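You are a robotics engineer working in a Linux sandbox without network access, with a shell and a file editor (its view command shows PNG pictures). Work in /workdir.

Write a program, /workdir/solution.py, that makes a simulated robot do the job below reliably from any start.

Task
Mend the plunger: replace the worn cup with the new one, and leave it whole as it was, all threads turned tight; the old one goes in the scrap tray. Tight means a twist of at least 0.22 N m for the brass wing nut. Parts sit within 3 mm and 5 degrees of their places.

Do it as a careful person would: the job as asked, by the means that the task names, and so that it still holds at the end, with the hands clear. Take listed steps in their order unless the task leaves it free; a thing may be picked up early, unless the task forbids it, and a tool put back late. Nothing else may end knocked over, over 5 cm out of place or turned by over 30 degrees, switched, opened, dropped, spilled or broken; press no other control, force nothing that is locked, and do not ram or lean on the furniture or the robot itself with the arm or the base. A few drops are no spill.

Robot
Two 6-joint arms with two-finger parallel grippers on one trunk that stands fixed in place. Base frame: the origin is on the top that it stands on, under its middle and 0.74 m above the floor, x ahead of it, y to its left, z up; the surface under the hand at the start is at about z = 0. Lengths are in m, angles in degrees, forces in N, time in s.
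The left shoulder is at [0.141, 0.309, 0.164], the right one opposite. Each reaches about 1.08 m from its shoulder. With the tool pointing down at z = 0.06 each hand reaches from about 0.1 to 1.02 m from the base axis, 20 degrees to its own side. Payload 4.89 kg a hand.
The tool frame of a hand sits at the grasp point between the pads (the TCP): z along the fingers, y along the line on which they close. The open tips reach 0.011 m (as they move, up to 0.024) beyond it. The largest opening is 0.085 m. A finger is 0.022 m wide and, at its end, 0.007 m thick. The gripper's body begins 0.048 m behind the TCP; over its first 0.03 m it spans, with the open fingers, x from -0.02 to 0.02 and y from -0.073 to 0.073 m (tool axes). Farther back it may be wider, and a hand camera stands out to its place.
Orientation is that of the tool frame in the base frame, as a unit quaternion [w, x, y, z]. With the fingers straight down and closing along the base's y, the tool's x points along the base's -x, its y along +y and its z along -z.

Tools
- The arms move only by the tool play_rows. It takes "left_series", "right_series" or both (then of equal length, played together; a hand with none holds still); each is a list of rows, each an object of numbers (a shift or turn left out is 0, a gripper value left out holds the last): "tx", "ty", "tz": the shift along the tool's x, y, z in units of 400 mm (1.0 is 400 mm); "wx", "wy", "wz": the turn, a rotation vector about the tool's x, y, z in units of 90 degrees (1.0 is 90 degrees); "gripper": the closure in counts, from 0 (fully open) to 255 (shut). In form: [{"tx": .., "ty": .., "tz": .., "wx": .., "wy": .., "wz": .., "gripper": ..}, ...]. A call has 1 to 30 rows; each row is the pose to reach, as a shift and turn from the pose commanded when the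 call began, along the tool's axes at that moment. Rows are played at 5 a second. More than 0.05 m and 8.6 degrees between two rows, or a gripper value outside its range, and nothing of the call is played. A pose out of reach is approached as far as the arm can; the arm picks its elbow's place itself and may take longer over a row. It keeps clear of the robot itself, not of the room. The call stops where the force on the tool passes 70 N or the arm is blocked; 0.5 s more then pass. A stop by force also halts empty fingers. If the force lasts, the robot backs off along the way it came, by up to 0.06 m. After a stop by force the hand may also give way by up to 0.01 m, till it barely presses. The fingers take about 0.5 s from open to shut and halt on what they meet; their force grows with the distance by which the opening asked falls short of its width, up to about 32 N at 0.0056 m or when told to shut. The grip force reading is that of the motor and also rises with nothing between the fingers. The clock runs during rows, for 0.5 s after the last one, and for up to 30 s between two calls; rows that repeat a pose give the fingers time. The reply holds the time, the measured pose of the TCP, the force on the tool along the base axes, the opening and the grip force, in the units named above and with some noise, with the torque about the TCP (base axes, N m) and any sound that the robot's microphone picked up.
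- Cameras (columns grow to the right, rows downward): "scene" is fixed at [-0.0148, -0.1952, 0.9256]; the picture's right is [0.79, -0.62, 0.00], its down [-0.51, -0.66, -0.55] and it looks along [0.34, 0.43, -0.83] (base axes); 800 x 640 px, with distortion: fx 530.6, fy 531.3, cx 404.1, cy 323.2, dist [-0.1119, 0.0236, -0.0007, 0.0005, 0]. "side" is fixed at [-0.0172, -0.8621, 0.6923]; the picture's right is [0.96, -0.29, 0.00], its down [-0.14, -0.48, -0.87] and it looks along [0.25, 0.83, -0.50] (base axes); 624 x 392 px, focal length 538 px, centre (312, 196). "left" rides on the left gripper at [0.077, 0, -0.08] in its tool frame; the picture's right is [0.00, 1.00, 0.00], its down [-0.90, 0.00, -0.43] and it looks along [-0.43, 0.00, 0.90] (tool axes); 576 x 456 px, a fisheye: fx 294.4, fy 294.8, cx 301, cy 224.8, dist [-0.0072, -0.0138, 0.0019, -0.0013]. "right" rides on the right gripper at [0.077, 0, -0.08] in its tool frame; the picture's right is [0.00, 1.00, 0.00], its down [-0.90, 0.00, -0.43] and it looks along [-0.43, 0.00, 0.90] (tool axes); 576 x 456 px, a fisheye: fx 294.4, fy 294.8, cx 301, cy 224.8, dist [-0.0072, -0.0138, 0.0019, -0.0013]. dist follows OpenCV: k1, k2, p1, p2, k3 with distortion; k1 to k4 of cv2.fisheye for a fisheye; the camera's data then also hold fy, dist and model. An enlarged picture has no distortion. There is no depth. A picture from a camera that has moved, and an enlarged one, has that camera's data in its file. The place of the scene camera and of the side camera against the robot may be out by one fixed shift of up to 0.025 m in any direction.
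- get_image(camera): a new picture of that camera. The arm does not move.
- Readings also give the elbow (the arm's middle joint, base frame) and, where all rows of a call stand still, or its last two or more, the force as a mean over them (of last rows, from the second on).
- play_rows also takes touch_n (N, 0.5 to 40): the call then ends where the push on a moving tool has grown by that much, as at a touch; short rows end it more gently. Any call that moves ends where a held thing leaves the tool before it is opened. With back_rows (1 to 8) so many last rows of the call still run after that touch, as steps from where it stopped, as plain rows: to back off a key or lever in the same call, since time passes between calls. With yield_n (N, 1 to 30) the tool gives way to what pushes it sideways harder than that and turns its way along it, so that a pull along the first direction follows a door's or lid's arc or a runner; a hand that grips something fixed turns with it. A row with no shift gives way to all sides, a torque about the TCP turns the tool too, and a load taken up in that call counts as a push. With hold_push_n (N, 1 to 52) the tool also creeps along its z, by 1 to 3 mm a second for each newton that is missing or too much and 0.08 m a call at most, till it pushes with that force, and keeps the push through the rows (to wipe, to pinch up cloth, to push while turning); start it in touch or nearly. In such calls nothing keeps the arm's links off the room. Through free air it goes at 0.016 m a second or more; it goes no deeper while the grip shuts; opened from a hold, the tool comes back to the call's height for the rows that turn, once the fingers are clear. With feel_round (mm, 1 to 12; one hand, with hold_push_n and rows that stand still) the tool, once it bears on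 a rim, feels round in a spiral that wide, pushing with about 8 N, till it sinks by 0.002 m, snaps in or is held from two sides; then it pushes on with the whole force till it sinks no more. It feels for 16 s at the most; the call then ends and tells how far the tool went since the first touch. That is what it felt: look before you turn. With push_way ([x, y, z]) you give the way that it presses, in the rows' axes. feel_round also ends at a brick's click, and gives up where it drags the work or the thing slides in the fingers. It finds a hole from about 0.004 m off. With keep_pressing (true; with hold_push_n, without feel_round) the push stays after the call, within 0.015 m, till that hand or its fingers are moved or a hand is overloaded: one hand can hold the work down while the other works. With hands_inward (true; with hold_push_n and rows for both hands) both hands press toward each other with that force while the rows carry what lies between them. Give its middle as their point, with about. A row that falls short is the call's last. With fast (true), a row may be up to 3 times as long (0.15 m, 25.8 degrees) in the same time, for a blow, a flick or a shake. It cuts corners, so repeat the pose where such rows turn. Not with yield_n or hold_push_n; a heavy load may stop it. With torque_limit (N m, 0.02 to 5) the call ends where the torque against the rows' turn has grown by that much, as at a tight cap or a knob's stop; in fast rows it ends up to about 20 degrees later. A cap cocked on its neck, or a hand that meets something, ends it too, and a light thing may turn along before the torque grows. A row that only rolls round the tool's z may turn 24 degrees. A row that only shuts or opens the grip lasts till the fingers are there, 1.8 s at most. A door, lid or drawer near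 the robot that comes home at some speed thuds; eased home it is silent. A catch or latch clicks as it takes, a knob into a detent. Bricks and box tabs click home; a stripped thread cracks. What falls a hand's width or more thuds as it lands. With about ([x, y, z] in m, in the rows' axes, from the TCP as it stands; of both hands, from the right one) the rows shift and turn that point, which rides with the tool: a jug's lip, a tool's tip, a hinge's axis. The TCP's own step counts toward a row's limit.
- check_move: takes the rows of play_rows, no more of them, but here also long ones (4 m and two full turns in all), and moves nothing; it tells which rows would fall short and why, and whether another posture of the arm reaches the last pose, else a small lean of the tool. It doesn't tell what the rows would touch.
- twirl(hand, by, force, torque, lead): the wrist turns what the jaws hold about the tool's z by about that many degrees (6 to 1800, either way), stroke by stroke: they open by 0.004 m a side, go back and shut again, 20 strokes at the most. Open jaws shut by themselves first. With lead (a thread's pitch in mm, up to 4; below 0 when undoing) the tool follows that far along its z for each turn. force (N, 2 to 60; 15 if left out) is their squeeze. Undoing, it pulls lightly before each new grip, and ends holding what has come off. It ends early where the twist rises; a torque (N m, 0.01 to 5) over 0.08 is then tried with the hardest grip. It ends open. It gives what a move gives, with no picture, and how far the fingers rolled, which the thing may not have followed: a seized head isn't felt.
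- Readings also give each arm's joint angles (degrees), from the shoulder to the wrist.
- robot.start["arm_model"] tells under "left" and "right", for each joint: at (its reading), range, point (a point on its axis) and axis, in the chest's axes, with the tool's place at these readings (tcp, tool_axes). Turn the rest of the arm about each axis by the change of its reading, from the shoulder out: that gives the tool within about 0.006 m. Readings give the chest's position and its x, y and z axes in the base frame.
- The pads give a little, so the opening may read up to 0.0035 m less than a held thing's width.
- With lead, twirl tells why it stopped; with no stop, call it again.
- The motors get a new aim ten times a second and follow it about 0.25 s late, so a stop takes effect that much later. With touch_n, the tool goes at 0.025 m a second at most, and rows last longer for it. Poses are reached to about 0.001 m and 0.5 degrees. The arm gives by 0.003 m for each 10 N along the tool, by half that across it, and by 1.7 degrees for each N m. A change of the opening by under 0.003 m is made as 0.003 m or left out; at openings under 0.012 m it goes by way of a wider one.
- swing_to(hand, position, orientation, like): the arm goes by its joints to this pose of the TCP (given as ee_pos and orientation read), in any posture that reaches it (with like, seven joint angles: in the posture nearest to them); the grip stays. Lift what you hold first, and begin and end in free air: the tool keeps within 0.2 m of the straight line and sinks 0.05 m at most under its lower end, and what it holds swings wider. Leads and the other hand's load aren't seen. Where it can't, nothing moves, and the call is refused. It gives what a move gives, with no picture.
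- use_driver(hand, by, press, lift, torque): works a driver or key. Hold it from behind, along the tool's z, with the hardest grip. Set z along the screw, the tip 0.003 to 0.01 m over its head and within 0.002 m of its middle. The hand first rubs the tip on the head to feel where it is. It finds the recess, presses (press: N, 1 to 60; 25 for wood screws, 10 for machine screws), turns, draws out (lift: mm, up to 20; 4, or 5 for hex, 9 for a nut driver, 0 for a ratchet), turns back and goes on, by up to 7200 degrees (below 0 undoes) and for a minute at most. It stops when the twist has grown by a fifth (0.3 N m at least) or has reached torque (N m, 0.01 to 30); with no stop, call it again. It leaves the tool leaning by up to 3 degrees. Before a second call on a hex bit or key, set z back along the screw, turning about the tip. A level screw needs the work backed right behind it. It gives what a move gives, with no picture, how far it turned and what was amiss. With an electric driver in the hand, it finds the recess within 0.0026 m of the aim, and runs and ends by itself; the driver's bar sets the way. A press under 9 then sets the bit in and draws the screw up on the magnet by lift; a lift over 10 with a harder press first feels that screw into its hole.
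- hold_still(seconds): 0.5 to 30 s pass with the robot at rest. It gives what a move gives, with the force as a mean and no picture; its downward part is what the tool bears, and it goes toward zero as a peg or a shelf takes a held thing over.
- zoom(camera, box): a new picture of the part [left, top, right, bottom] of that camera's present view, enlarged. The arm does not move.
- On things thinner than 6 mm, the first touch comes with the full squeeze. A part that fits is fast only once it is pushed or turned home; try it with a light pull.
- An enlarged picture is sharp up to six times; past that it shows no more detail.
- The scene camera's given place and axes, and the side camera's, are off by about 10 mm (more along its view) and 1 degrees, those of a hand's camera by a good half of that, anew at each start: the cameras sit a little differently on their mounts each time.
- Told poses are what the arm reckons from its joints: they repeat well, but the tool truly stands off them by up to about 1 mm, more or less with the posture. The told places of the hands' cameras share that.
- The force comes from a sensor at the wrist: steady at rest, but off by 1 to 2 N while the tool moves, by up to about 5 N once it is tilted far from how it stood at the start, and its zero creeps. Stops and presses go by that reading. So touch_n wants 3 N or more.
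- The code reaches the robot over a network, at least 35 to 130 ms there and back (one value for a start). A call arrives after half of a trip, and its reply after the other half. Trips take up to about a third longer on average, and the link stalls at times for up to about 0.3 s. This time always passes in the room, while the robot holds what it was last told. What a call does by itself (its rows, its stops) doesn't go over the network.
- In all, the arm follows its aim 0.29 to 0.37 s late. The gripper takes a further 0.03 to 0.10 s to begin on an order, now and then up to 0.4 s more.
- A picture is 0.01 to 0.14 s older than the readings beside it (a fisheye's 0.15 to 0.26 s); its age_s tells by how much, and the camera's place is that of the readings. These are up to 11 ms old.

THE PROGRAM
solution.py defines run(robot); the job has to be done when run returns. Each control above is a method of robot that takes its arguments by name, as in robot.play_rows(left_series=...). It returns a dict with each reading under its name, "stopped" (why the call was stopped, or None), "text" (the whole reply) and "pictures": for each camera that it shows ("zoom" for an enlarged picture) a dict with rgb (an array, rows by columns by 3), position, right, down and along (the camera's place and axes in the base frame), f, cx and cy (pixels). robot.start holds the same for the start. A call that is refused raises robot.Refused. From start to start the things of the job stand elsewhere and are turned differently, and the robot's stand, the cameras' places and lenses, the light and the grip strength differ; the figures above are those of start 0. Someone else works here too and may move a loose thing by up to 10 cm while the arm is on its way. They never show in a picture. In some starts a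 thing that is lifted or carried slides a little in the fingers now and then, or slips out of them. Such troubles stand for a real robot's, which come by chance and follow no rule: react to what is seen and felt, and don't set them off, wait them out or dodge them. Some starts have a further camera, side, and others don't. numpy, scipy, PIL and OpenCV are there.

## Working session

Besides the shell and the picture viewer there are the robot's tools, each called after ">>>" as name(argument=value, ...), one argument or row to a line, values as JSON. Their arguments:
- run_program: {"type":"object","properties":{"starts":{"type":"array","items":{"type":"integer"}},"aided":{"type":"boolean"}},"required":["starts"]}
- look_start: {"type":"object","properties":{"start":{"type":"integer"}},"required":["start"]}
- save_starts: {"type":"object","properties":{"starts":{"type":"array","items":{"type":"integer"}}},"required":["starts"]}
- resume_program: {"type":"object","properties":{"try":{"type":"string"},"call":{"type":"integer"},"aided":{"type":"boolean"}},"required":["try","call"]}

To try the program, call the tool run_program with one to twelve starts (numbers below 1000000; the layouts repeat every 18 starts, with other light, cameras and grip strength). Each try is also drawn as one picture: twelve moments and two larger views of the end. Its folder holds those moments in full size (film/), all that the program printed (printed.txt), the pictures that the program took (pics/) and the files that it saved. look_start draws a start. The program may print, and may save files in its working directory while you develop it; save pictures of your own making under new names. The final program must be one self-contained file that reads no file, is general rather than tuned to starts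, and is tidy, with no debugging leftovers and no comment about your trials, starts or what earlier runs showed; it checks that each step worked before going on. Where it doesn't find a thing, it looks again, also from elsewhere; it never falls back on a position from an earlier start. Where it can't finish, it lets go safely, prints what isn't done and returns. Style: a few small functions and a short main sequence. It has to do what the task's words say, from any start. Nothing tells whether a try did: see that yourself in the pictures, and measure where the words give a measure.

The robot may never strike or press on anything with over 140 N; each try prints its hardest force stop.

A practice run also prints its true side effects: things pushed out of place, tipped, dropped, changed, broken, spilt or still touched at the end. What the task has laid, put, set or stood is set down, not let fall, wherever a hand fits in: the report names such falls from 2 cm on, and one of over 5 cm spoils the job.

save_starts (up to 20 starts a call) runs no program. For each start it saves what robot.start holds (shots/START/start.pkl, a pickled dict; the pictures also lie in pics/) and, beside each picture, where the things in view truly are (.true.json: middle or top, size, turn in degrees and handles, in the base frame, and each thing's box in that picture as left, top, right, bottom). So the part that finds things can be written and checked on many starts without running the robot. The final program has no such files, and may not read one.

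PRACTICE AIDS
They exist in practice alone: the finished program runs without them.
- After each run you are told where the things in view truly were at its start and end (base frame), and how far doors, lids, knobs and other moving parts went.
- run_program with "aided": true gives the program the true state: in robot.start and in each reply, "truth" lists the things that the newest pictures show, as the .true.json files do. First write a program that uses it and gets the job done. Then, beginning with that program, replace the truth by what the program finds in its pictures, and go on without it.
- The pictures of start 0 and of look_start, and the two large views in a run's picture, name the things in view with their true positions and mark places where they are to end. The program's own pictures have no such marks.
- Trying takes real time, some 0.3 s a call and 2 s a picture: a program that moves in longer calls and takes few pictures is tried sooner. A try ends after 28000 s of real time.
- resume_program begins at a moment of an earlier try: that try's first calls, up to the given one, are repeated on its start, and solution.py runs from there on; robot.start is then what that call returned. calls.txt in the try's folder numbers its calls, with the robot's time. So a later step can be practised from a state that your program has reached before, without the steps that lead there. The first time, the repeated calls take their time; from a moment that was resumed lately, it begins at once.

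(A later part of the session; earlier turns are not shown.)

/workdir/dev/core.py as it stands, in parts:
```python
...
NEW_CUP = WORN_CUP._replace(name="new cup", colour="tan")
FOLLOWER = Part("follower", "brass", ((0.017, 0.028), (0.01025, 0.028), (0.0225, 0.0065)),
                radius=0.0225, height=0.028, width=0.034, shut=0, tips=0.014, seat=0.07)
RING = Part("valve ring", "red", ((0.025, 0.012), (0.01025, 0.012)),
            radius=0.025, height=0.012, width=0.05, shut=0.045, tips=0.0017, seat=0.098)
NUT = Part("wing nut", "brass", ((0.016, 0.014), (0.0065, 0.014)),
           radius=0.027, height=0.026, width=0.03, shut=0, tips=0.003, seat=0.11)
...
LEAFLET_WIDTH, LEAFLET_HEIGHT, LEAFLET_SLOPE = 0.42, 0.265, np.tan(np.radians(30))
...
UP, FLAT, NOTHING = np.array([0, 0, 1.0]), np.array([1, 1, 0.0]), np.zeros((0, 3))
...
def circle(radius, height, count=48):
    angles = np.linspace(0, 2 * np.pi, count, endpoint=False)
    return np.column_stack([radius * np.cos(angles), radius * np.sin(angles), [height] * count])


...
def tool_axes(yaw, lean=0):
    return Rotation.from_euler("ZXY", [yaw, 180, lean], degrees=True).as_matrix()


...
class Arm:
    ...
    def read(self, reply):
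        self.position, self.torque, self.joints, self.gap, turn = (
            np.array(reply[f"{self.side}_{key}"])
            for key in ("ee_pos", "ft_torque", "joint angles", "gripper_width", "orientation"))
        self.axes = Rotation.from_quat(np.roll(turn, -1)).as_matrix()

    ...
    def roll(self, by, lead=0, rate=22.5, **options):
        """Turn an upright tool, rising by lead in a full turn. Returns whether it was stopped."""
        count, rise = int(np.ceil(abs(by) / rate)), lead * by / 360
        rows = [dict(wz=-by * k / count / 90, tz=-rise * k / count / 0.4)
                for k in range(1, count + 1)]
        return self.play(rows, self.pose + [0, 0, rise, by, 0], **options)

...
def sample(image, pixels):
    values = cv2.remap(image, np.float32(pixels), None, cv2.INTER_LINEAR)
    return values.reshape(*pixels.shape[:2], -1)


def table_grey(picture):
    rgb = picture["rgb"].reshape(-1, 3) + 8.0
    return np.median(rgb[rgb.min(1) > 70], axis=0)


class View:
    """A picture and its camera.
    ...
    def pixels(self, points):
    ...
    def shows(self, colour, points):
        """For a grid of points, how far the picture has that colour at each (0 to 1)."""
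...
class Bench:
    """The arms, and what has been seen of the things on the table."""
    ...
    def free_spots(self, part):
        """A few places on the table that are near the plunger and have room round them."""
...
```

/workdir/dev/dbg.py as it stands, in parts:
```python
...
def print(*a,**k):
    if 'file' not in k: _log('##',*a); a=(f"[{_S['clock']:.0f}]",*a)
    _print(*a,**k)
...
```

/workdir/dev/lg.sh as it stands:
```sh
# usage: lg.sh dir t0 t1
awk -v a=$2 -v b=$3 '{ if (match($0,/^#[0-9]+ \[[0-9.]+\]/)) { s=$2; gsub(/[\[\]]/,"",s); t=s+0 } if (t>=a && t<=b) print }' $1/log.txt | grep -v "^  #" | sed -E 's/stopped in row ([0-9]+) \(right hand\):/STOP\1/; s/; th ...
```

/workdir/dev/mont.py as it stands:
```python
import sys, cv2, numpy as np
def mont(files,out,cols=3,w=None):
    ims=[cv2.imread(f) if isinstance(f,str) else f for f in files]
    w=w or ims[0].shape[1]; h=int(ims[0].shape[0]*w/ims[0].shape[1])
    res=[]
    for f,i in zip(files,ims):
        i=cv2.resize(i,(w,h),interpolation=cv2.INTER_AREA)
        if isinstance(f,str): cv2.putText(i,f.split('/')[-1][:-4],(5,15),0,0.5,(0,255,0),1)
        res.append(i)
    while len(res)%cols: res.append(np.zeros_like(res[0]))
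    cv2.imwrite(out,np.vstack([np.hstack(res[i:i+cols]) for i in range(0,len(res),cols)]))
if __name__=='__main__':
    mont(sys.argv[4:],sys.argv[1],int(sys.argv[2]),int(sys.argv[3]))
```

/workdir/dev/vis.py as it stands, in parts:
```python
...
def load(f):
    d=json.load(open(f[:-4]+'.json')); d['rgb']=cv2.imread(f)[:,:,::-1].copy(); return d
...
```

```bash
cd /workdir && bash dev/lg.sh runs/014_start132 366 700 210 | grep -v "check:" | cut -c1-200 | awk '!/travel\/(move|roll)/ || /STOP|heard/' | head -150
```

```text
   FIT wing nut guess=[-0.0187  0.1836  0.003 ] -> [-0.0198  0.1818  0.0004] shown=[0.9 1. ] TRUE [-0.019  0.182  0.   ] tilt=0 yaw=83.0 err=[-0.8 -0.2  0.4]
   WINGS 81.0 true 83.0
#287 [368.0] grasp/grip p=[-0.0713,0.2344,0.2199] yaw=315.2 F=[0.2,-0.2,0.8] Tz=-0.01 w=0.0724 g=0.1 
   FIT wing nut guess=[-0.0198  0.1818  0.0004] -> [-0.0191  0.182   0.0007] shown=[0.83 1.  ] TRUE [-0.019  0.182  0.   ] tilt=0 yaw=83.0 err=[-0.1 -0.   0.7]
#293 [375.5] grasp/feel p=[-0.0192,0.182,0.0269] yaw=283.5 F=[-0.4,0.1,1.4] Tz=-0.02 w=0.0724 g=0.2 
   FIT wing nut guess=[-0.0191  0.182   0.0007] -> [-0.0189  0.1823  0.0006] shown=[0.81 1.  ] TRUE [-0.019  0.182  0.   ] tilt=0 yaw=83.0 err=[0.1 0.3 0.6]
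#295 [376.7] grasp/feel p=[-0.0192,0.1821,0.0271] yaw=283.5 F=[-0.3,0.1,1.2] Tz=-0.01 w=0.0724 g=0.1 
#296 [378.6] close_on/grip p=[-0.0192,0.1821,0.0272] yaw=283.5 F=[-0.1,0.3,1.5] Tz=0.0 w=0.0296 g=24.7 
#297 [380.0] shift/move p=[-0.0191,0.1822,0.1989] yaw=283.5 F=[-0.2,0.3,0.2] Tz=-0.02 w=0.0 g=20.9 STOP5 the held thing left the tool
## screwing on the wing nut: the wing nut slipped out of the fingers
#298 [381.5] grip p=[-0.0191,0.1825,0.1989] yaw=283.5 F=[-0.3,0.5,0.0] Tz=-0.03 w=0.0755 g=0.1 
#299 [382.9] shift/move p=[-0.0191,0.1825,0.1998] yaw=283.5 F=[-0.4,-0.3,0.4] Tz=-0.04 w=0.0755 g=0.0 
   FIT wing nut guess=[0.1198 0.1008 0.116 ] -> None TRUE [-0.059  0.18  -0.01 ] tilt=90 yaw=115.0
   FIT wing nut guess=[0.1198 0.1008 0.116 ] -> None TRUE [-0.059  0.18  -0.01 ] tilt=90 yaw=115.0
   FIT wing nut guess=[ 0.5233 -0.1413  0.003 ] -> None TRUE [-0.059  0.18  -0.01 ] tilt=90 yaw=115.0
   FIT wing nut guess=[-0.0563  0.1826  0.003 ] -> None TRUE [-0.059  0.18  -0.01 ] tilt=90 yaw=115.0
   FIT wing nut guess=[-0.0519  0.1801  0.003 ] -> None TRUE [-0.059  0.18  -0.01 ] tilt=90 yaw=115.0
   ENDS [-0.0681  0.2006  0.019 ] [-0.0534  0.1571  0.019 ] 0.0459 0.00072 [('brass wing nut',[-0.059,0.18,0.015],90,115.0)]
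#342 [421.2] turn_over/grip p=[0.0011,0.2329,0.22] yaw=224.9 F=[-0.5,0.5,0.4] Tz=-0.02 w=0.0724 g=0.0 
#350 [434.3] turn_over/feel p=[-0.0568,0.1807,0.019] yaw=18.7 lean=-35.1 F=[0.8,1.9,1.6] Tz=0.12 w=0.0724 g=0.3 STOP15 the force on the tool changed by as much as was asked
#351 [435.6] shift/move p=[-0.0566,0.1807,0.0253] yaw=18.7 lean=-35.1 F=[0.6,2.1,-0.4] Tz=0.14 w=0.0724 g=0.0 
#352 [437.1] turn_over/grip p=[-0.0557,0.1806,0.0258] yaw=18.7 lean=-35.1 F=[1.6,1.5,3.5] Tz=0.09 w=0.0296 g=24.5 
#384 [452.1] set_down/feel p=[0.0462,0.2194,0.0229] yaw=345.3 lean=54.9 F=[-2.0,-0.7,1.7] Tz=0.14 w=0.0292 g=24.9 STOP12 the force on the tool changed by as much as was asked
#385 [453.6] release/grip p=[0.0462,0.2195,0.0227] yaw=345.2 lean=55.4 F=[-2.3,-0.8,1.4] Tz=0.11 w=0.0724 g=0.0 
#386 [455.5] shift/move p=[0.0451,0.2192,0.1998] yaw=345.2 lean=55.4 F=[-2.6,-1.2,0.4] Tz=0.16 w=0.0724 g=0.1 
   ENDS [0.0242 0.2167 0.019 ] [0.0719 0.2221 0.019 ] 0.048 0.00085 []
#395 [463.6] turn_over/grip p=[-0.0203,0.2376,0.2192] yaw=344.9 F=[0.0,-0.2,1.1] Tz=-0.01 w=0.0724 g=0.2 
#403 [478.9] turn_over/feel p=[0.0475,0.2217,0.0217] yaw=96.1 lean=-15.1 F=[-1.1,-0.4,0.5] Tz=0.05 w=0.0721 g=0.0 right hand out of reach,approached as far as the arm can: row 14 (row 14: the arm woul
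#404 [480.2] shift/move p=[0.0474,0.2212,0.0292] yaw=96.1 lean=-15.1 F=[-0.3,0.3,0.8] Tz=-0.01 w=0.0724 g=0.0 
#405 [481.9] turn_over/grip p=[0.0473,0.2213,0.0293] yaw=96.1 lean=-15.1 F=[-1.0,0.0,0.5] Tz=0.01 w=0.0541 g=24.6 
#411 [494.0] set_down/feel p=[0.0158,0.2125,0.0224] yaw=180.3 lean=54.9 F=[2.5,2.4,-1.2] Tz=0.29 w=0.0541 g=24.6 STOP12 the force on the tool changed by as much as was asked
#412 [494.9] release/grip p=[0.0158,0.2125,0.0224] yaw=180.3 lean=54.9 F=[2.1,2.5,-0.7] Tz=0.32 w=0.0724 g=0.0 
#413 [496.8] shift/move p=[0.0163,0.2127,0.2007] yaw=180.3 lean=54.9 F=[1.4,2.5,-2.1] Tz=0.3 w=0.0724 g=0.0 
   FIT wing nut guess=[-0.0049  0.2129  0.003 ] -> None TRUE [-0.007  0.212 -0.009] tilt=137 yaw=91.0
   ENDS [-0.0087  0.1893  0.019 ] [-0.0103  0.2384  0.019 ] 0.0491 0.00115 [('brass wing nut',[-0.007,0.212,0.012],137,91.0)]
#424 [506.8] turn_over/grip p=[0.068,0.2327,0.2205] yaw=194.8 F=[-1.0,0.3,0.3] Tz=-0.01 w=0.0724 g=0.0 
#432 [520.3] turn_over/feel p=[-0.0049,0.2155,0.019] yaw=1.7 lean=-35.2 F=[0.1,1.7,1.3] Tz=0.16 w=0.0724 g=0.5 STOP15 the force on the tool changed by as much as was asked
#433 [521.6] shift/move p=[-0.0046,0.2149,0.0253] yaw=1.7 lean=-35.2 F=[0.6,1.6,-0.4] Tz=0.13 w=0.0724 g=0.1 
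#434 [523.5] turn_over/grip p=[-0.0044,0.215,0.0255] yaw=1.7 lean=-35.2 F=[0.1,1.0,2.8] Tz=0.14 w=0.0541 g=24.6 
#466 [538.1] set_down/feel p=[0.0467,0.2198,0.0209] yaw=345.1 lean=55.1 F=[-2.6,-0.9,0.6] Tz=0.17 w=0.0541 g=24.4 STOP13 the force on the tool changed by as much as was asked
#467 [539.0] release/grip p=[0.0467,0.2198,0.0208] yaw=345.1 lean=55.1 F=[-2.7,-0.8,0.4] Tz=0.14 w=0.0724 g=0.1 
#468 [540.9] shift/move p=[0.046,0.2193,0.1998] yaw=345.1 lean=55.1 F=[-2.3,-1.0,0.1] Tz=0.09 w=0.0724 g=0.0 
   FIT wing nut guess=[0.0599 0.2171 0.003 ] -> None TRUE [ 0.062  0.216 -0.009] tilt=137 yaw=75.0
   ENDS [0.0571 0.1918 0.019 ] [0.0701 0.2381 0.019 ] 0.048 0.00111 [('brass wing nut',[0.062,0.216,0.012],137,75.0)]
#478 [549.4] turn_over/grip p=[-0.0126,0.2359,0.2196] yaw=345.2 F=[-0.3,0.4,0.8] Tz=-0.02 w=0.0724 g=0.1 
#487 [567.0] turn_over/feel p=[0.0589,0.2159,0.019] yaw=164.3 lean=-35.1 F=[-2.0,-1.0,2.1] Tz=0.1 w=0.0724 g=0.0 STOP15 the force on the tool changed by as much as was asked
#488 [568.3] shift/move p=[0.0591,0.216,0.0254] yaw=164.2 lean=-34.9 F=[-2.5,-0.4,0.7] Tz=0.04 w=0.0724 g=0.1 
#489 [570.0] turn_over/grip p=[0.059,0.2161,0.0256] yaw=164.3 lean=-35.0 F=[-2.0,-0.9,1.2] Tz=0.08 w=0.0541 g=25.1 
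#495 [581.9] set_down/feel p=[0.013,0.2143,0.0207] yaw=180.1 lean=55.3 F=[1.9,2.6,-0.4] Tz=0.32 w=0.0541 g=24.8 STOP12 the force on the tool changed by as much as was asked
#496 [583.5] release/grip p=[0.0129,0.2143,0.0208] yaw=180.1 lean=54.9 F=[1.5,2.7,-0.5] Tz=0.34 w=0.0724 g=0.0 
#497 [585.4] shift/move p=[0.0131,0.2139,0.2] yaw=180.1 lean=54.9 F=[2.3,3.1,-1.6] Tz=0.38 w=0.0724 g=0.0 
   FIT wing nut guess=[-0.0014  0.2142  0.003 ] -> None TRUE [-0.003  0.213 -0.009] tilt=137 yaw=91.0
   ENDS [-0.0067  0.1907  0.019 ] [-0.005   0.2395  0.019 ] 0.0488 0.00114 [('brass wing nut',[-0.003,0.213,0.012],137,91.0)]
#508 [595.3] turn_over/grip p=[0.071,0.2338,0.2201] yaw=195.1 F=[-0.6,0.0,0.0] Tz=0.0 w=0.0724 g=0.1 
#513 [604.5] turn_over/feel p=[-0.0103,0.2151,0.0191] yaw=178.0 lean=-35.0 F=[-2.7,-0.8,2.3] Tz=0.03 w=0.0724 g=0.1 STOP15 the force on the tool changed by as much as was asked
#514 [605.8] shift/move p=[-0.0101,0.2149,0.0252] yaw=178.0 lean=-35.0 F=[-1.9,-0.9,0.6] Tz=0.03 w=0.0724 g=0.1 
#515 [607.5] turn_over/grip p=[-0.0101,0.2147,0.0252] yaw=177.8 lean=-35.2 F=[-2.7,-2.0,0.2] Tz=0.11 w=0.0544 g=24.7 
#521 [618.9] set_down/feel p=[0.0124,0.2128,0.0272] yaw=180.0 lean=55.0 F=[1.1,2.3,-1.6] Tz=0.26 w=0.0541 g=24.1 STOP11 the force on the tool changed by as much as was asked
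#522 [620.0] release/grip p=[0.0123,0.2128,0.0272] yaw=180.0 lean=55.0 F=[0.9,2.1,-1.2] Tz=0.26 w=0.0724 g=0.0 
#523 [621.9] shift/move p=[0.0125,0.2127,0.2009] yaw=180.0 lean=54.9 F=[1.2,2.6,-1.5] Tz=0.31 w=0.0724 g=0.1 
   FIT wing nut guess=[0.0146 0.2144 0.003 ] -> [ 0.0154  0.2148 -0.    ] shown=[0.88 1.  ] TRUE [0.015 0.214 0.   ] tilt=0 yaw=88.0 err=[ 0.4  0.8 -0. ]
   WINGS 88.0 true 88.0
#529 [627.2] grasp/grip p=[0.0067,0.2136,0.2005] yaw=179.8 F=[-0.5,0.2,0.1] Tz=0.0 w=0.0724 g=0.0 
   FIT wing nut guess=[ 0.0154  0.2148 -0.    ] -> [ 0.015   0.2143 -0.0001] shown=[0.88 0.98] TRUE [0.015 0.214 0.   ] tilt=0 yaw=88.0 err=[ 0.   0.3 -0.1]
#535 [634.6] grasp/feel p=[0.0148,0.215,0.0267] yaw=245.3 F=[0.0,0.2,1.1] Tz=0.01 w=0.0724 g=0.1 
   FIT wing nut guess=[ 0.015   0.2143 -0.0001] -> [0.015  0.2137 0.0008] shown=[0.77 0.94] TRUE [0.015 0.214 0.   ] tilt=0 yaw=88.0 err=[-0.  -0.3  0.8]
#537 [635.8] grasp/feel p=[0.0154,0.2134,0.027] yaw=245.3 F=[-0.1,-0.7,1.7] Tz=-0.01 w=0.0724 g=0.0 
#538 [637.1] close_on/grip p=[0.0154,0.2134,0.0269] yaw=245.3 F=[-0.1,-0.6,2.0] Tz=-0.01 w=0.0296 g=24.9 
#539 [638.5] shift/move p=[0.0154,0.2128,0.2005] yaw=245.3 F=[-0.7,0.2,0.0] Tz=0.01 w=0.0 g=19.7 STOP5 the held thing left the tool
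## screwing on the wing nut: the wing nut slipped out of the fingers
#540 [640.0] grip p=[0.0154,0.2129,0.2002] yaw=245.4 F=[-0.9,0.3,0.0] Tz=0.02 w=0.0751 g=0.1 
   FIT wing nut guess=[0.1198 0.1008 0.116 ] -> None TRUE [-0.029  0.24  -0.01 ] tilt=90 yaw=28.0
   FIT wing nut guess=[0.1198 0.1008 0.116 ] -> None TRUE [-0.029  0.24  -0.01 ] tilt=90 yaw=28.0
   FIT wing nut guess=[-0.0273  0.2406  0.003 ] -> [-0.0321  0.2513 -0.0244] shown=[0.5  0.79] TRUE [-0.029  0.24  -0.01 ] tilt=90 yaw=28.0 err=[ -3.1  11.3 -14.4]
   WINGS 46.0 true 28.0
#549 [647.1] grasp/grip p=[0.1198,0.1012,0.1998] yaw=239.9 F=[-0.6,0.5,0.4] Tz=-0.01 w=0.0724 g=0.0 
   FIT wing nut guess=[-0.0321  0.2513 -0.0244] -> None TRUE [-0.029  0.24  -0.01 ] tilt=90 yaw=28.0
## screwing on the wing nut: the wing nut is not where it was
#555 [654.9] shift/move p=[-0.0324,0.2514,0.1997] yaw=248.4 F=[-0.3,0.3,0.2] Tz=-0.04 w=0.0724 g=0.1 
   FIT wing nut guess=[-0.0258  0.2422  0.003 ] -> None TRUE [-0.029  0.24  -0.01 ] tilt=90 yaw=28.0
   FIT wing nut guess=[ 0.5184 -0.1414  0.003 ] -> None TRUE [-0.029  0.24  -0.01 ] tilt=90 yaw=28.0
   FIT wing nut guess=[-0.0254  0.2433  0.003 ] -> None TRUE [-0.029  0.24  -0.01 ] tilt=90 yaw=28.0
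   FIT wing nut guess=[-0.0198  0.247   0.003 ] -> None TRUE [-0.029  0.24  -0.01 ] tilt=90 yaw=28.0
   FIT wing nut guess=[-0.0277  0.2428  0.003 ] -> None TRUE [-0.029  0.24  -0.01 ] tilt=90 yaw=28.0
   FIT wing nut guess=[-0.0257  0.2441  0.003 ] -> None TRUE [-0.029  0.24  -0.01 ] tilt=90 yaw=28.0
   FIT wing nut guess=[-0.0261  0.244   0.003 ] -> None TRUE [-0.029  0.24  -0.01 ] tilt=90 yaw=28.0
## screwing on the wing nut: the wing nut cannot be made out
   FIT wing nut guess=[-0.0253  0.243   0.003 ] -> None TRUE [-0.029  0.24  -0.01 ] tilt=90 yaw=28.0
```

View /workdir/runs/014_start132/film.png

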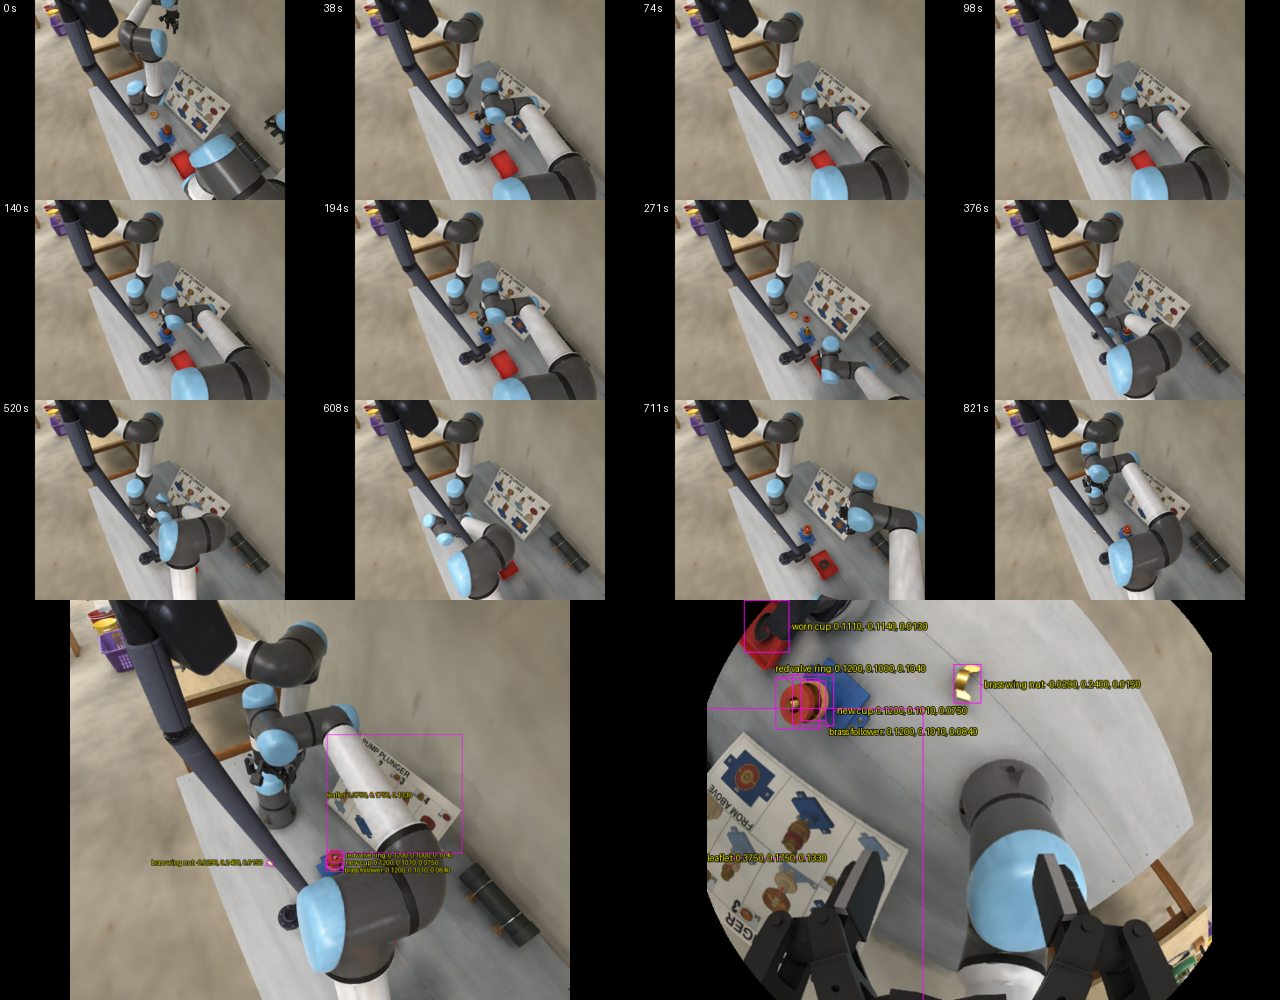

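```bash
cd /workdir && ls runs/014_start132/pics | grep png | tail -22 | tr '\n' ' '; grep -n "ends/views/wide\|cannot be made" runs/014_start132/log.txt | tail -8; grep -n "ENDS" runs/014_start132/log.txt | tail -3
```

```text
749_right.png 750_zoom.png 753_right.png 754_zoom.png 759_right.png 760_zoom.png 766_right.png 767_right.png 769_right.png 774_right.png 775_zoom.png 776_zoom.png 779_right.png 780_zoom.png 783_right.png 788_right.png 789_zoom.png 792_right.png 793_zoom.png 798_right.png 799_zoom.png 804_right.png 647:  #635 get_image screw_on/start_thread/take/set_upright/turn_over/ends/views/wide 
648:## screwing on the wing nut: the wing nut cannot be made out
684:  #673 get_image screw_on/start_thread/take/set_upright/turn_over/ends/views/wide 
685:## screwing on the wing nut: the wing nut cannot be made out
723:  #712 get_image screw_on/start_thread/take/set_upright/turn_over/ends/views/wide 
724:## screwing on the wing nut: the wing nut cannot be made out
760:  #750 get_image screw_on/start_thread/take/set_upright/turn_over/ends/views/wide 
761:## screwing on the wing nut: the wing nut cannot be made out
436:   ENDS [-0.0087  0.1893  0.019 ] [-0.0103  0.2384  0.019 ] 0.0491 0.00115 [('brass wing nut', [-0.007, 0.212, 0.012], 137, 91.0)]
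488:   ENDS [0.0571 0.1918 0.019 ] [0.0701 0.2381 0.019 ] 0.048 0.00111 [('brass wing nut', [0.062, 0.216, 0.012], 137, 75.0)]
516:   ENDS [-0.0067  0.1907  0.019 ] [-0.005   0.2395  0.019 ] 0.0488 0.00114 [('brass wing nut', [-0.003, 0.213, 0.012], 137, 91.0)]
```

```bash
cd /workdir && cat > /tmp/v.py <<'E'
import sys,glob,re; sys.path.insert(0,'dev')
import numpy as np, cv2
import core
from vis import load
from mont import mont
d='runs/014_start132'
L=open(d+'/log.txt').read()
mount=np.array([float(x) for x in re.findall(r'MOUNT \[(.*?)\]',L)[-1].split()])
ims=[]
for f in sorted(glob.glob(d+'/pics/*_right.png'))[-9:]:
    p=load(f)
    for k in('position','right','down','along'): p[k]=np.array(p[k])
    v=core.View(p,mount,core.table_grey(p))
    x,y=np.mgrid[-0.045:0.045:0.0004,-0.045:0.045:0.0004]
    P=np.dstack([x-0.029,y+0.24,0*x+0.019])
    im=core.sample(p['rgb'],v.pixels(P))[:,:,::-1]
    m=v.shows('brass',P)
    ims.append(np.hstack([im,np.dstack([np.uint8(m*255)]*3)]))
    px=v.pixels(P); 
    if f.endswith('804_right.png'):
        rgb=(cv2.GaussianBlur(np.float32(p['rgb']),(0,0),0.8)+8)/v.grey
        hsv=cv2.cvtColor(np.float32(rgb),cv2.COLOR_RGB2HSV)
        u,w=v.pixels(np.array([-0.029,0.24,0.019])).round().astype(int)
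        np.set_printoptions(linewidth=250,precision=2,suppress=True)
        print(v.grey); print(hsv[w-24:w+24:3,u-24:u+24:3,0].round().astype(int)); print(hsv[w-24:w+24:3,u-24:u+24:3,1]); print(p['rgb'][w-18:w+18:6,u-18:u+18:6].reshape(6,-1))
mont(ims,'/tmp/m.png',3)
E
python3 /tmp/v.py
```

```text
[205. 203. 193.]
[[232 231 231 229 227 227 239 244 330  54  62  60  56  50  40 248]
 [230 231 231 227 228 229 253   3  51  61  62  62  62  62  61  59]
 [226 233 234 232 231  18  37  38  54  59  62  62  62  62  62  60]
 [224 228 238 241 269  37  39  40  40  41  47  59  62  59  59  56]
 [225 235 244 254  30  47  45  44  43  41  40  41  44  40  36  21]
 [231 234 248 290  46  70  62  58  55  51  43  23 282 248 238 235]
 [227 233 249  26  61  67 151 215 128  65  42 258 232 236 232 231]
 [236 235 257  33  48  52  55  60  62  62   8 240 232 231 229 231]
 [236 253 277  36  42  42  43  44  47  45 256 231 231 231 229 234]
 [237 251 277  37  40  40  40  40  40  35 241 226 226 225 226 229]
 [236 251 315  38  40  39  39  39  38  16 243 227 224 229 229 224]
 [230 244  18  38  41  40  39  39  36 250 244 239 228 224 225 221]
 [230 235   5  38  48  45  41  41  42 251 237 248 228 226 224 221]
 [231 235 259  26  44 216 118  58  61  41 278 236 229 225 224 223]
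 [231 239 262 353  44 228 231 230 226  70  42 252 234 227 225 226]
 [230 235 260 341  51 222 230 230 230 229  78  47 233 232 227 226]]
[[0.05 0.05 0.05 0.05 0.05 0.05 0.04 0.03 0.01 0.17 0.23 0.22 0.19 0.11 0.04 0.03]
 [0.05 0.05 0.04 0.05 0.05 0.04 0.02 0.03 0.2  0.24 0.24 0.25 0.25 0.24 0.23 0.19]
 [0.05 0.04 0.04 0.04 0.04 0.03 0.32 0.35 0.3  0.26 0.25 0.26 0.26 0.25 0.27 0.27]
 [0.05 0.04 0.04 0.03 0.02 0.25 0.63 0.62 0.61 0.58 0.47 0.29 0.27 0.28 0.27 0.2 ]
 [0.05 0.04 0.03 0.03 0.06 0.37 0.56 0.6  0.61 0.61 0.56 0.48 0.39 0.3  0.17 0.04]
 [0.04 0.03 0.02 0.01 0.04 0.05 0.14 0.26 0.38 0.47 0.4  0.11 0.03 0.05 0.05 0.05]
 [0.04 0.03 0.02 0.02 0.17 0.07 0.01 0.02 0.01 0.09 0.19 0.04 0.05 0.05 0.05 0.05]
 [0.03 0.02 0.02 0.09 0.42 0.46 0.37 0.26 0.15 0.07 0.03 0.04 0.05 0.05 0.05 0.05]
 [0.03 0.03 0.02 0.16 0.54 0.6  0.61 0.58 0.53 0.3  0.03 0.05 0.05 0.05 0.05 0.05]
 [0.03 0.02 0.01 0.24 0.6  0.65 0.64 0.63 0.59 0.26 0.04 0.06 0.06 0.06 0.06 0.06]
 [0.03 0.02 0.01 0.36 0.64 0.68 0.66 0.64 0.49 0.06 0.04 0.05 0.06 0.06 0.05 0.06]
 [0.03 0.02 0.03 0.47 0.68 0.7  0.68 0.65 0.29 0.04 0.03 0.03 0.05 0.06 0.06 0.06]
 [0.04 0.03 0.02 0.35 0.33 0.33 0.52 0.67 0.23 0.04 0.04 0.03 0.05 0.06 0.06 0.06]
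 [0.03 0.03 0.02 0.06 0.13 0.02 0.01 0.07 0.1  0.12 0.02 0.04 0.04 0.05 0.06 0.06]
 [0.04 0.03 0.03 0.03 0.08 0.05 0.06 0.06 0.04 0.04 0.09 0.02 0.04 0.05 0.06 0.06]
 [0.05 0.04 0.03 0.02 0.14 0.03 0.06 0.06 0.06 0.05 0.02 0.02 0.03 0.04 0.06 0.06]]
[[199 197 194 189 189 186 140 118  80 255 255 181 255 255 180 255 255 178]
 [183 180 177 177 169 158 235 197  86 217 174  73 188 150  71 102  86  47]
 [171 169 164 255 255 198 255 255 247 255 255 246 161 147 116 112 112 111]
 [163 160 154 212 173  84 216 172  72 245 210  96 142 141 140 161 161 160]
 [167 164 158 138 105  41 137 102  39 146 117  64 148 146 145 174 176 175]
 [174 170 162 255 234 159 137 107  47 155 142 113 160 160 158 190 190 188]]
```

View /tmp/m.png

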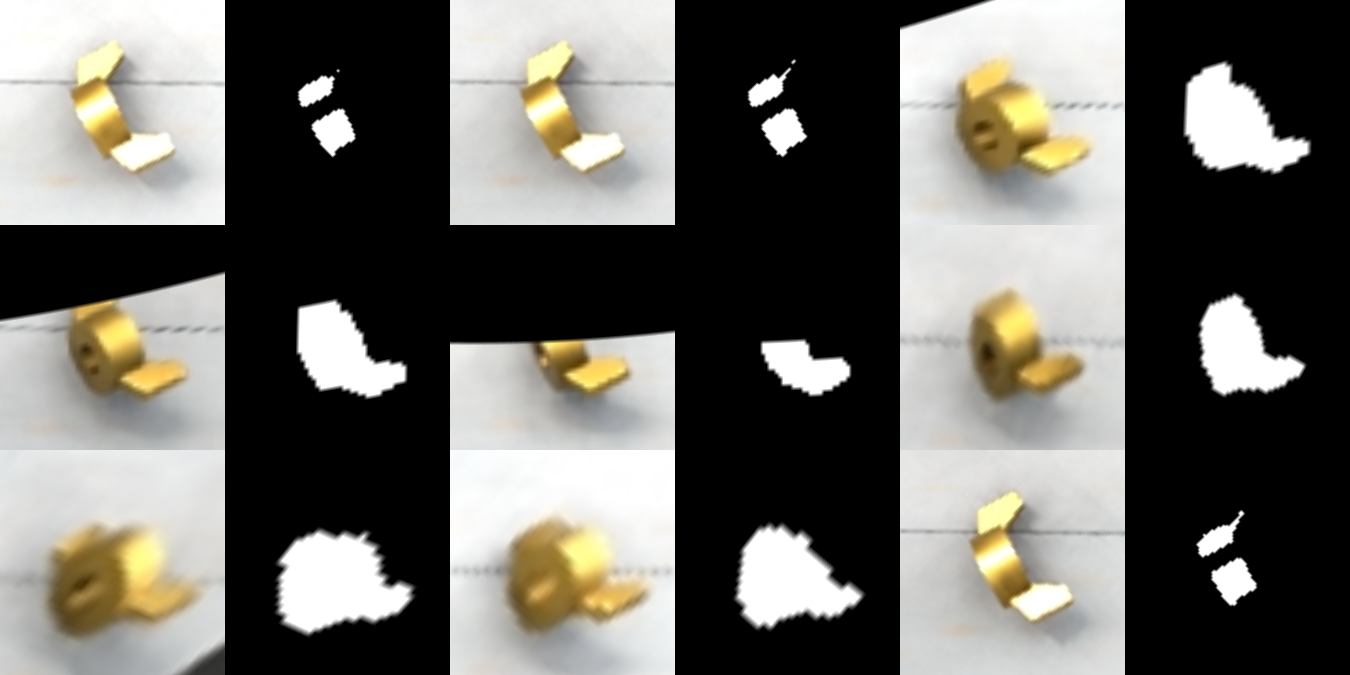

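```bash
cd /workdir && for d in runs/014_start*; do echo "$d $(grep LEAFLET $d/log.txt | tail -1 | cut -c1-150)"; grep -E "lay_aside/set_down/feel" $d/log.txt | sed -E 's/.*p=(\[[^]]*\]) yaw=([0-9.]+) lean=([-0-9.]+).*/\1 \2 \3/' | tr '\n' ';'; echo; done; bash dev/lg.sh runs/014_start126 360 420 210 | grep -v "check:" | cut -c1-200 | awk '!/travel\/(move|roll)/ || /STOP|heard/' | head -30
```

```text
runs/014_start126    LEAFLET 1161 [ 0.4308  0.5313 -0.    ] [ 0.4965  0.1165 -0.    ] {'name': 'leaflet', 'centre': [0.565, 0.336, 0.133], 'size': [0.42, 0.193, 0.265],
[0.1377, 0.1843, 0.0292] 285.1 0.1;[0.3873, 0.0805, 0.0226] 284.7 0.0;[0.1527, 0.0818, 0.038] 285.2 -0.1;
runs/014_start127    LEAFLET 1269 [ 0.3908  0.6485 -0.    ] [ 0.2411  0.2136 -0.    ] {'name': 'leaflet', 'centre': [0.407, 0.396, 0.133], 'size': [0.42, 0.193, 0.265],
[0.2856, 0.0827, 0.0267] 285.2 0.1;[0.0404, 0.1857, 0.0231] 284.7 0.1;[0.3179, 0.0017, 0.0383] 285.2 -0.2;
runs/014_start128    LEAFLET 1350 [ 0.4771  0.4278 -0.    ] [ 0.3586 -0.0476 -0.    ] {'name': 'leaflet', 'centre': [0.516, 0.178, 0.133], 'size': [0.42, 0.193, 0.265],
[0.3165, 0.2458, 0.0268] 284.9 0.2;[0.0855, 0.1503, 0.0233] 285.1 -0.2;[0.2743, 0.3532, 0.039] 285.1 -0.1;
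runs/014_start129    LEAFLET 1242 [ 0.3908  0.5001 -0.    ] [ 0.4301  0.0518 -0.    ] {'name': 'leaflet', 'centre': [0.51, 0.286, 0.133], 'size': [0.42, 0.193, 0.265], 
[0.3854, -0.0182, 0.0268] 300.1 -0.1;[0.3046, 0.1793, 0.0235] 300.1 -0.1;[0.1527, 0.1173, 0.0378] 285.1 0.2;
runs/014_start130    LEAFLET 1269 [ 0.3647  0.4428 -0.    ] [ 0.2225  0.0053 -0.    ] {'name': 'leaflet', 'centre': [0.39, 0.192, 0.133], 'size': [0.42, 0.193, 0.265], 
[0.119, 0.2091, 0.0268] 285.2 0.2;[0.1868, 0.1643, 0.0211] 284.7 0.0;[0.0277, 0.209, 0.0377] 285.2 0.0;
runs/014_start131    LEAFLET 1296 [ 0.2776  0.3763 -0.    ] [ 0.294  -0.0935  0.    ] {'name': 'leaflet', 'centre': [0.385, 0.15, 0.133], 'size': [0.42, 0.193, 0.265], 
[0.1612, 0.2061, 0.0258] 285.2 -0.0;[0.0408, 0.1888, 0.0223] 284.7 0.2;[0.2157, -0.0456, 0.0378] 285.3 -0.1;
runs/014_start132    LEAFLET 1296 [ 0.2413  0.4069 -0.    ] [ 0.3067 -0.0586  0.    ] {'name': 'leaflet', 'centre': [0.375, 0.175, 0.133], 'size': [0.42, 0.193, 0.265],
[-0.0186, 0.1807, 0.0272] 285.2 0.1;[0.188, 0.2176, 0.0234] 284.8 -0.1;[0.2156, 0.0052, 0.0387] 285.3 0.1;
runs/014_start133    LEAFLET 1242 [ 0.2982  0.5637 -0.    ] [ 0.384  0.122 -0.   ] {'name': 'leaflet', 'centre': [0.444, 0.357, 0.133], 'size': [0.42, 0.193, 0.265], 'y
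[0.0383, 0.1849, 0.0265] 285.0 0.0;[0.2862, 0.0833, 0.0231] 284.9 0.1;[0.319, 0.0021, 0.0381] 285.1 -0.1;
runs/014_start134    LEAFLET 1296 [ 0.4459  0.3768 -0.    ] [ 0.4459 -0.0932  0.    ] {'name': 'leaflet', 'centre': [0.547, 0.14, 0.133], 'size': [0.42, 0.193, 0.265], 
[0.3509, 0.1353, 0.0266] 285.2 -0.1;[0.1028, 0.1678, 0.0222] 284.7 -0.1;[0.2885, 0.2166, 0.0377] 285.2 0.3;
runs/014_start135    LEAFLET 1215 [ 0.3718  0.4901 -0.    ] [ 0.3564  0.0504 -0.    ] {'name': 'leaflet', 'centre': [0.464, 0.262, 0.133], 'size': [0.42, 0.193, 0.265],
[0.2548, 0.231, 0.0299] 299.8 -0.0;[0.1399, 0.2381, 0.0232] 300.3 -0.1;[0.3504, -0.0317, 0.0378] 299.8 0.3;
runs/014_start136    LEAFLET 1593 [ 0.4656  0.4197 -0.    ] [ 0.4656 -0.1603  0.    ] {'name': 'leaflet', 'centre': [0.566, 0.193, 0.133], 'size': [0.42, 0.193, 0.265],
[0.3645, 0.1952, 0.0273] 284.9 0.2;[0.1522, 0.1671, 0.0224] 285.0 -0.2;[0.3662, 0.005, 0.0378] 284.9 0.2;
runs/014_start137    LEAFLET 1323 [ 0.4058  0.412  -0.    ] [ 0.4142 -0.0679  0.    ] {'name': 'leaflet', 'centre': [0.509, 0.184, 0.133], 'size': [0.42, 0.193, 0.265],
[0.1905, 0.19, 0.0266] 284.9 0.0;[0.3115, 0.2064, 0.0232] 284.9 0.0;[0.1538, -0.0162, 0.0377] 285.5 0.0;
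#261 [360.4] grasp/feel p=[0.1367,0.1843,0.0267] yaw=284.7 F=[0.5,-0.1,0.8] Tz=0.03 w=0.072 g=0.1 
   FIT wing nut guess=[0.1369 0.1842 0.0002] -> [0.1371 0.1844 0.0001] shown=[0.81 1.  ] TRUE [0.137 0.185 0.   ] tilt=0 yaw=83.0 err=[ 0.1 -0.6  0.1]
#263 [361.6] grasp/feel p=[0.1367,0.1844,0.0268] yaw=284.7 F=[0.6,-0.3,0.8] Tz=0.02 w=0.072 g=0.0 
#264 [363.0] close_on/grip p=[0.1369,0.185,0.0267] yaw=284.7 F=[0.5,-0.7,1.0] Tz=0.02 w=0.0296 g=26.8 
#265 [364.6] shift/move p=[0.1366,0.1845,0.1963] yaw=284.7 F=[1.0,0.5,0.6] Tz=0.01 w=0.0 g=21.9 STOP5 the held thing left the tool
## screwing on the wing nut: the wing nut slipped out of the fingers
#266 [365.6] grip p=[0.1366,0.1846,0.1965] yaw=284.7 F=[1.0,0.4,0.6] Tz=0.0 w=0.0752 g=0.1 
#267 [367.0] shift/move p=[0.1366,0.1849,0.2005] yaw=284.7 F=[0.6,0.1,0.2] Tz=0.01 w=0.0752 g=0.1 
   FIT wing nut guess=[0.2699 0.1494 0.116 ] -> None TRUE [0.138 0.184 0.   ] tilt=0 yaw=83.0
   FIT wing nut guess=[0.2699 0.1494 0.116 ] -> None TRUE [0.138 0.184 0.   ] tilt=0 yaw=83.0
   FIT wing nut guess=[0.1364 0.1809 0.003 ] -> [ 0.1376  0.1852 -0.0025] shown=[0.88 1.  ] TRUE [0.138 0.184 0.   ] tilt=0 yaw=83.0 err=[-0.4  1.2 -2.5]
   WINGS 82.0 true 83.0
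#284 [383.0] grasp/grip p=[0.1898,-0.04,0.3596] yaw=180.2 F=[0.4,0.9,0.8] Tz=0.02 w=0.0724 g=0.1 
   FIT wing nut guess=[ 0.1376  0.1852 -0.0025] -> [ 0.138   0.1836 -0.0008] shown=[0.83 1.  ] TRUE [0.138 0.184 0.   ] tilt=0 yaw=83.0 err=[-0.  -0.4 -0.8]
#290 [392.4] grasp/feel p=[0.1385,0.1839,0.0256] yaw=239.3 F=[0.2,0.5,1.2] Tz=0.02 w=0.0724 g=0.0 
   FIT wing nut guess=[ 0.138   0.1836 -0.0008] -> [ 0.138   0.1838 -0.0007] shown=[0.77 1.  ] TRUE [0.138 0.184 0.   ] tilt=0 yaw=83.0 err=[ 0.  -0.2 -0.7]
#292 [393.7] grasp/feel p=[0.1385,0.1839,0.0256] yaw=239.3 F=[0.2,0.4,1.2] Tz=0.02 w=0.0724 g=0.1 
#293 [395.1] close_on/grip p=[0.1385,0.1839,0.0255] yaw=239.3 F=[0.1,0.1,1.4] Tz=0.01 w=0.0296 g=26.8 
#294 [397.1] shift/move p=[0.1381,0.1833,0.1998] yaw=239.3 F=[0.1,0.4,-0.1] Tz=0.01 w=0.0296 g=26.6 
   FIT wing nut guess=[0.2699 0.1498 0.1443] -> [0.2697 0.1498 0.1435] shown=[0.5  0.98] TRUE [0.27  0.15  0.143] tilt=0 yaw=143.0 err=[-0.3 -0.2  0.5]
#300 [403.7] shift/move p=[0.2699,0.1491,0.159] yaw=299.7 F=[-0.1,0.9,-0.1] Tz=0.02 w=0.0296 g=26.6 
#301 [405.1] start_thread/feel p=[0.2706,0.1499,0.1474] yaw=299.7 F=[1.7,0.3,0.5] Tz=0.03 w=0.0296 g=26.7 
#302 [406.5] shift/move p=[0.2706,0.1498,0.1474] yaw=299.7 F=[0.3,-0.8,5.6] Tz=0.01 w=0.0296 g=26.4 
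#303 [410.3] start_thread/roll p=[0.2707,0.1496,0.1467] yaw=120.2 F=[2.7,-1.6,7.6] Tz=0.06 w=0.0296 g=25.9 
#304 [411.7] shift/move p=[0.2707,0.1496,0.1467] yaw=120.1 F=[4.6,2.3,-8.1] Tz=0.06 w=0.0296 g=27.1 
#305 [413.1] thread_holds/move p=[0.2707,0.1496,0.1467] yaw=120.1 F=[2.5,-1.7,7.9] Tz=0.05 w=0.0296 g=26.4 
#306 [414.9] release/grip p=[0.2706,0.1496,0.1465] yaw=120.1 F=[-0.1,0.9,0.8] Tz=0.03 w=0.0728 g=0.0 
#307 [416.5] shift/move p=[0.27,0.1498,0.2001] yaw=120.1 F=[0.6,1.0,0.0] Tz=0.0 w=0.0728 g=0.0 
   FIT wing nut guess=[0.2699 0.1494 0.116 ] -> [0.2702 0.149  0.119 ] shown=[0.79 0.98] TRUE [0.27 0.15 0.12] tilt=0 yaw=-37.0 err=[ 0.2 -1.  -1. ]
   WINGS -36.0 true -37.0
```

```bash
cd /workdir && cat > /tmp/spots.py <<'E'
import sys,glob,re,json,types; sys.path.insert(0,'dev')
import numpy as np, cv2, core
from core import *
np.set_printoptions(precision=3,suppress=True,linewidth=200)
def layout(n):
    T={}
    for f in glob.glob(f'shots/{n}/pics/*.true.json'):
        for t in json.load(open(f))['things']: T[t['name']]=t
    return T
tiles=[]
for n in range(18):
    T=layout(n); b=Bench.__new__(Bench)
    b.idle_arm=types.SimpleNamespace(base=np.array([0.06,0.42]))
    b.stem=np.array(T['brass wing nut']['centre'])*FLAT; b.met=NOTHING
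    b.tray=b.stem+[-0.01,-0.215,0.004]
    c=b.tray*FLAT+np.array([(x,y,0.03) for x,y in((-.075,-.055),(.075,-.055),(.075,.055),(-.075,.055))])[:,[0,1,2]]
    c=b.tray*FLAT+np.array([(x,y,0.03) for x,y in((-.055,-.075),(.055,-.075),(.055,.075),(-.055,.075))])
    b.tray_rim=np.vstack(np.linspace(c,np.roll(c,1,0),16))
    b.stand=b.stem+np.array([(x,y,0.012) for x in np.arange(-.04,.041,.01) for y in np.arange(-.045,.046,.01)]+[(0,s*0.062,0.012) for s in(1,-1)])
    if 'leaflet' not in T: T['leaflet']=dict(centre=[0.375,0.175,0.133],yaw=-81) if n==6 else None
    L=T['leaflet']; back,side=tool_axes(L['yaw']+90).T[:2]; m=np.array(L['centre'])*FLAT
    b.leaflet=np.array([m+(-0.098+z*LEAFLET_SLOPE)*back+s*side+z*UP for s in np.arange(-.235,.235,.01) for z in np.arange(0,.265,.01)])
    b.lying={NEW_CUP:np.array(T['new cup']['centre'])*FLAT}
    im=np.full((330,300,3),255,np.uint8); px=lambda p:(int(200-p[1]*400),int(250-p[0]*400))
    for p in np.vstack([b.leaflet[::27],b.stand,b.tray_rim]): cv2.circle(im,px(p),1,(0,0,0),-1)
    cv2.circle(im,px((0,0)),16,(90,90,90),-1); cv2.circle(im,px((0.06,0.42)),30,(90,90,90),-1)
    cv2.circle(im,px(b.lying[NEW_CUP]),11,(0,140,255),-1); cv2.line(im,px((-.17,1)),px((-.17,-1)),(0,0,0))
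    out=[]
    for part,col in((NUT,(0,200,200)),(RING,(0,0,255)),(FOLLOWER,(200,100,0))):
        s=b.free_spots(part); b.lying[part]=s[0]; out.append(s[0][:2])
        for q in s: cv2.circle(im,px(q),2,col,-1)
        cv2.circle(im,px(s[0]),int(part.radius*400),col,2)
    cv2.putText(im,str(n),(5,15),0,.5,(0,0,0)); cv2.rectangle(im,(0,0),(299,329),(0,0,0)); tiles.append(im)
    print(n,b.stem[:2],np.array(out).tolist().__repr__()[:0],*out)
from mont import mont
mont(tiles,'/tmp/m.png',6)
E
python3 /tmp/spots.py
```

```text
0 [0.27 0.15]  [0.16 0.15] [0.235 0.28 ] [0.387 0.082]
1 [0.17 0.15]  [0.064 0.178] [0.276 0.122] [0.301 0.019]
2 [0.22 0.15]  [0.11 0.15] [0.326 0.178] [0.3   0.289]
3 [0.27 0.05]  [0.16 0.05] [ 0.387 -0.018] [0.305 0.18 ]
4 [0.12 0.05]  [0.155 0.18 ] [0.028 0.21 ] [ 0.251 -0.081]
5 [0.12 0.05]  [0.155 0.18 ] [0.053 0.167] [ 0.215 -0.005]
6 [0.12 0.1 ]  [0.025 0.195] [0.215 0.005] [0.188 0.217]
7 [0.17 0.15]  [0.064 0.178] [0.276 0.122] [0.301 0.019]
8 [0.22 0.1 ]  [0.114 0.128] [0.326 0.128] [0.255 0.23 ]
9 [0.22 0.1 ]  [0.255 0.23 ] [0.125 0.195] [ 0.351 -0.031]
10 [0.27 0.1 ]  [0.16 0.1 ] [0.38 0.1 ] [0.305 0.23 ]
11 [0.27 0.05]  [0.305 0.18 ] [0.203 0.167] [ 0.175 -0.005]
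12 [0.27 0.05]  [0.16 0.05] [0.305 0.18 ] [0.203 0.167]
13 [0.27 0.1 ]  [0.16 0.1 ] [0.305 0.23 ] [0.203 0.217]
14 [0.27 0.1 ]  [0.16 0.1 ] [0.203 0.217] [0.376 0.072]
15 [0.22 0.15]  [0.33 0.15] [0.11 0.15] [0.288 0.267]
16 [0.12 0.05]  [0.155 0.18 ] [0.053 0.167] [ 0.215 -0.045]
17 [0.12 0.05]  [0.188 0.167] [ 0.215 -0.045] [0.085 0.18 ]
```

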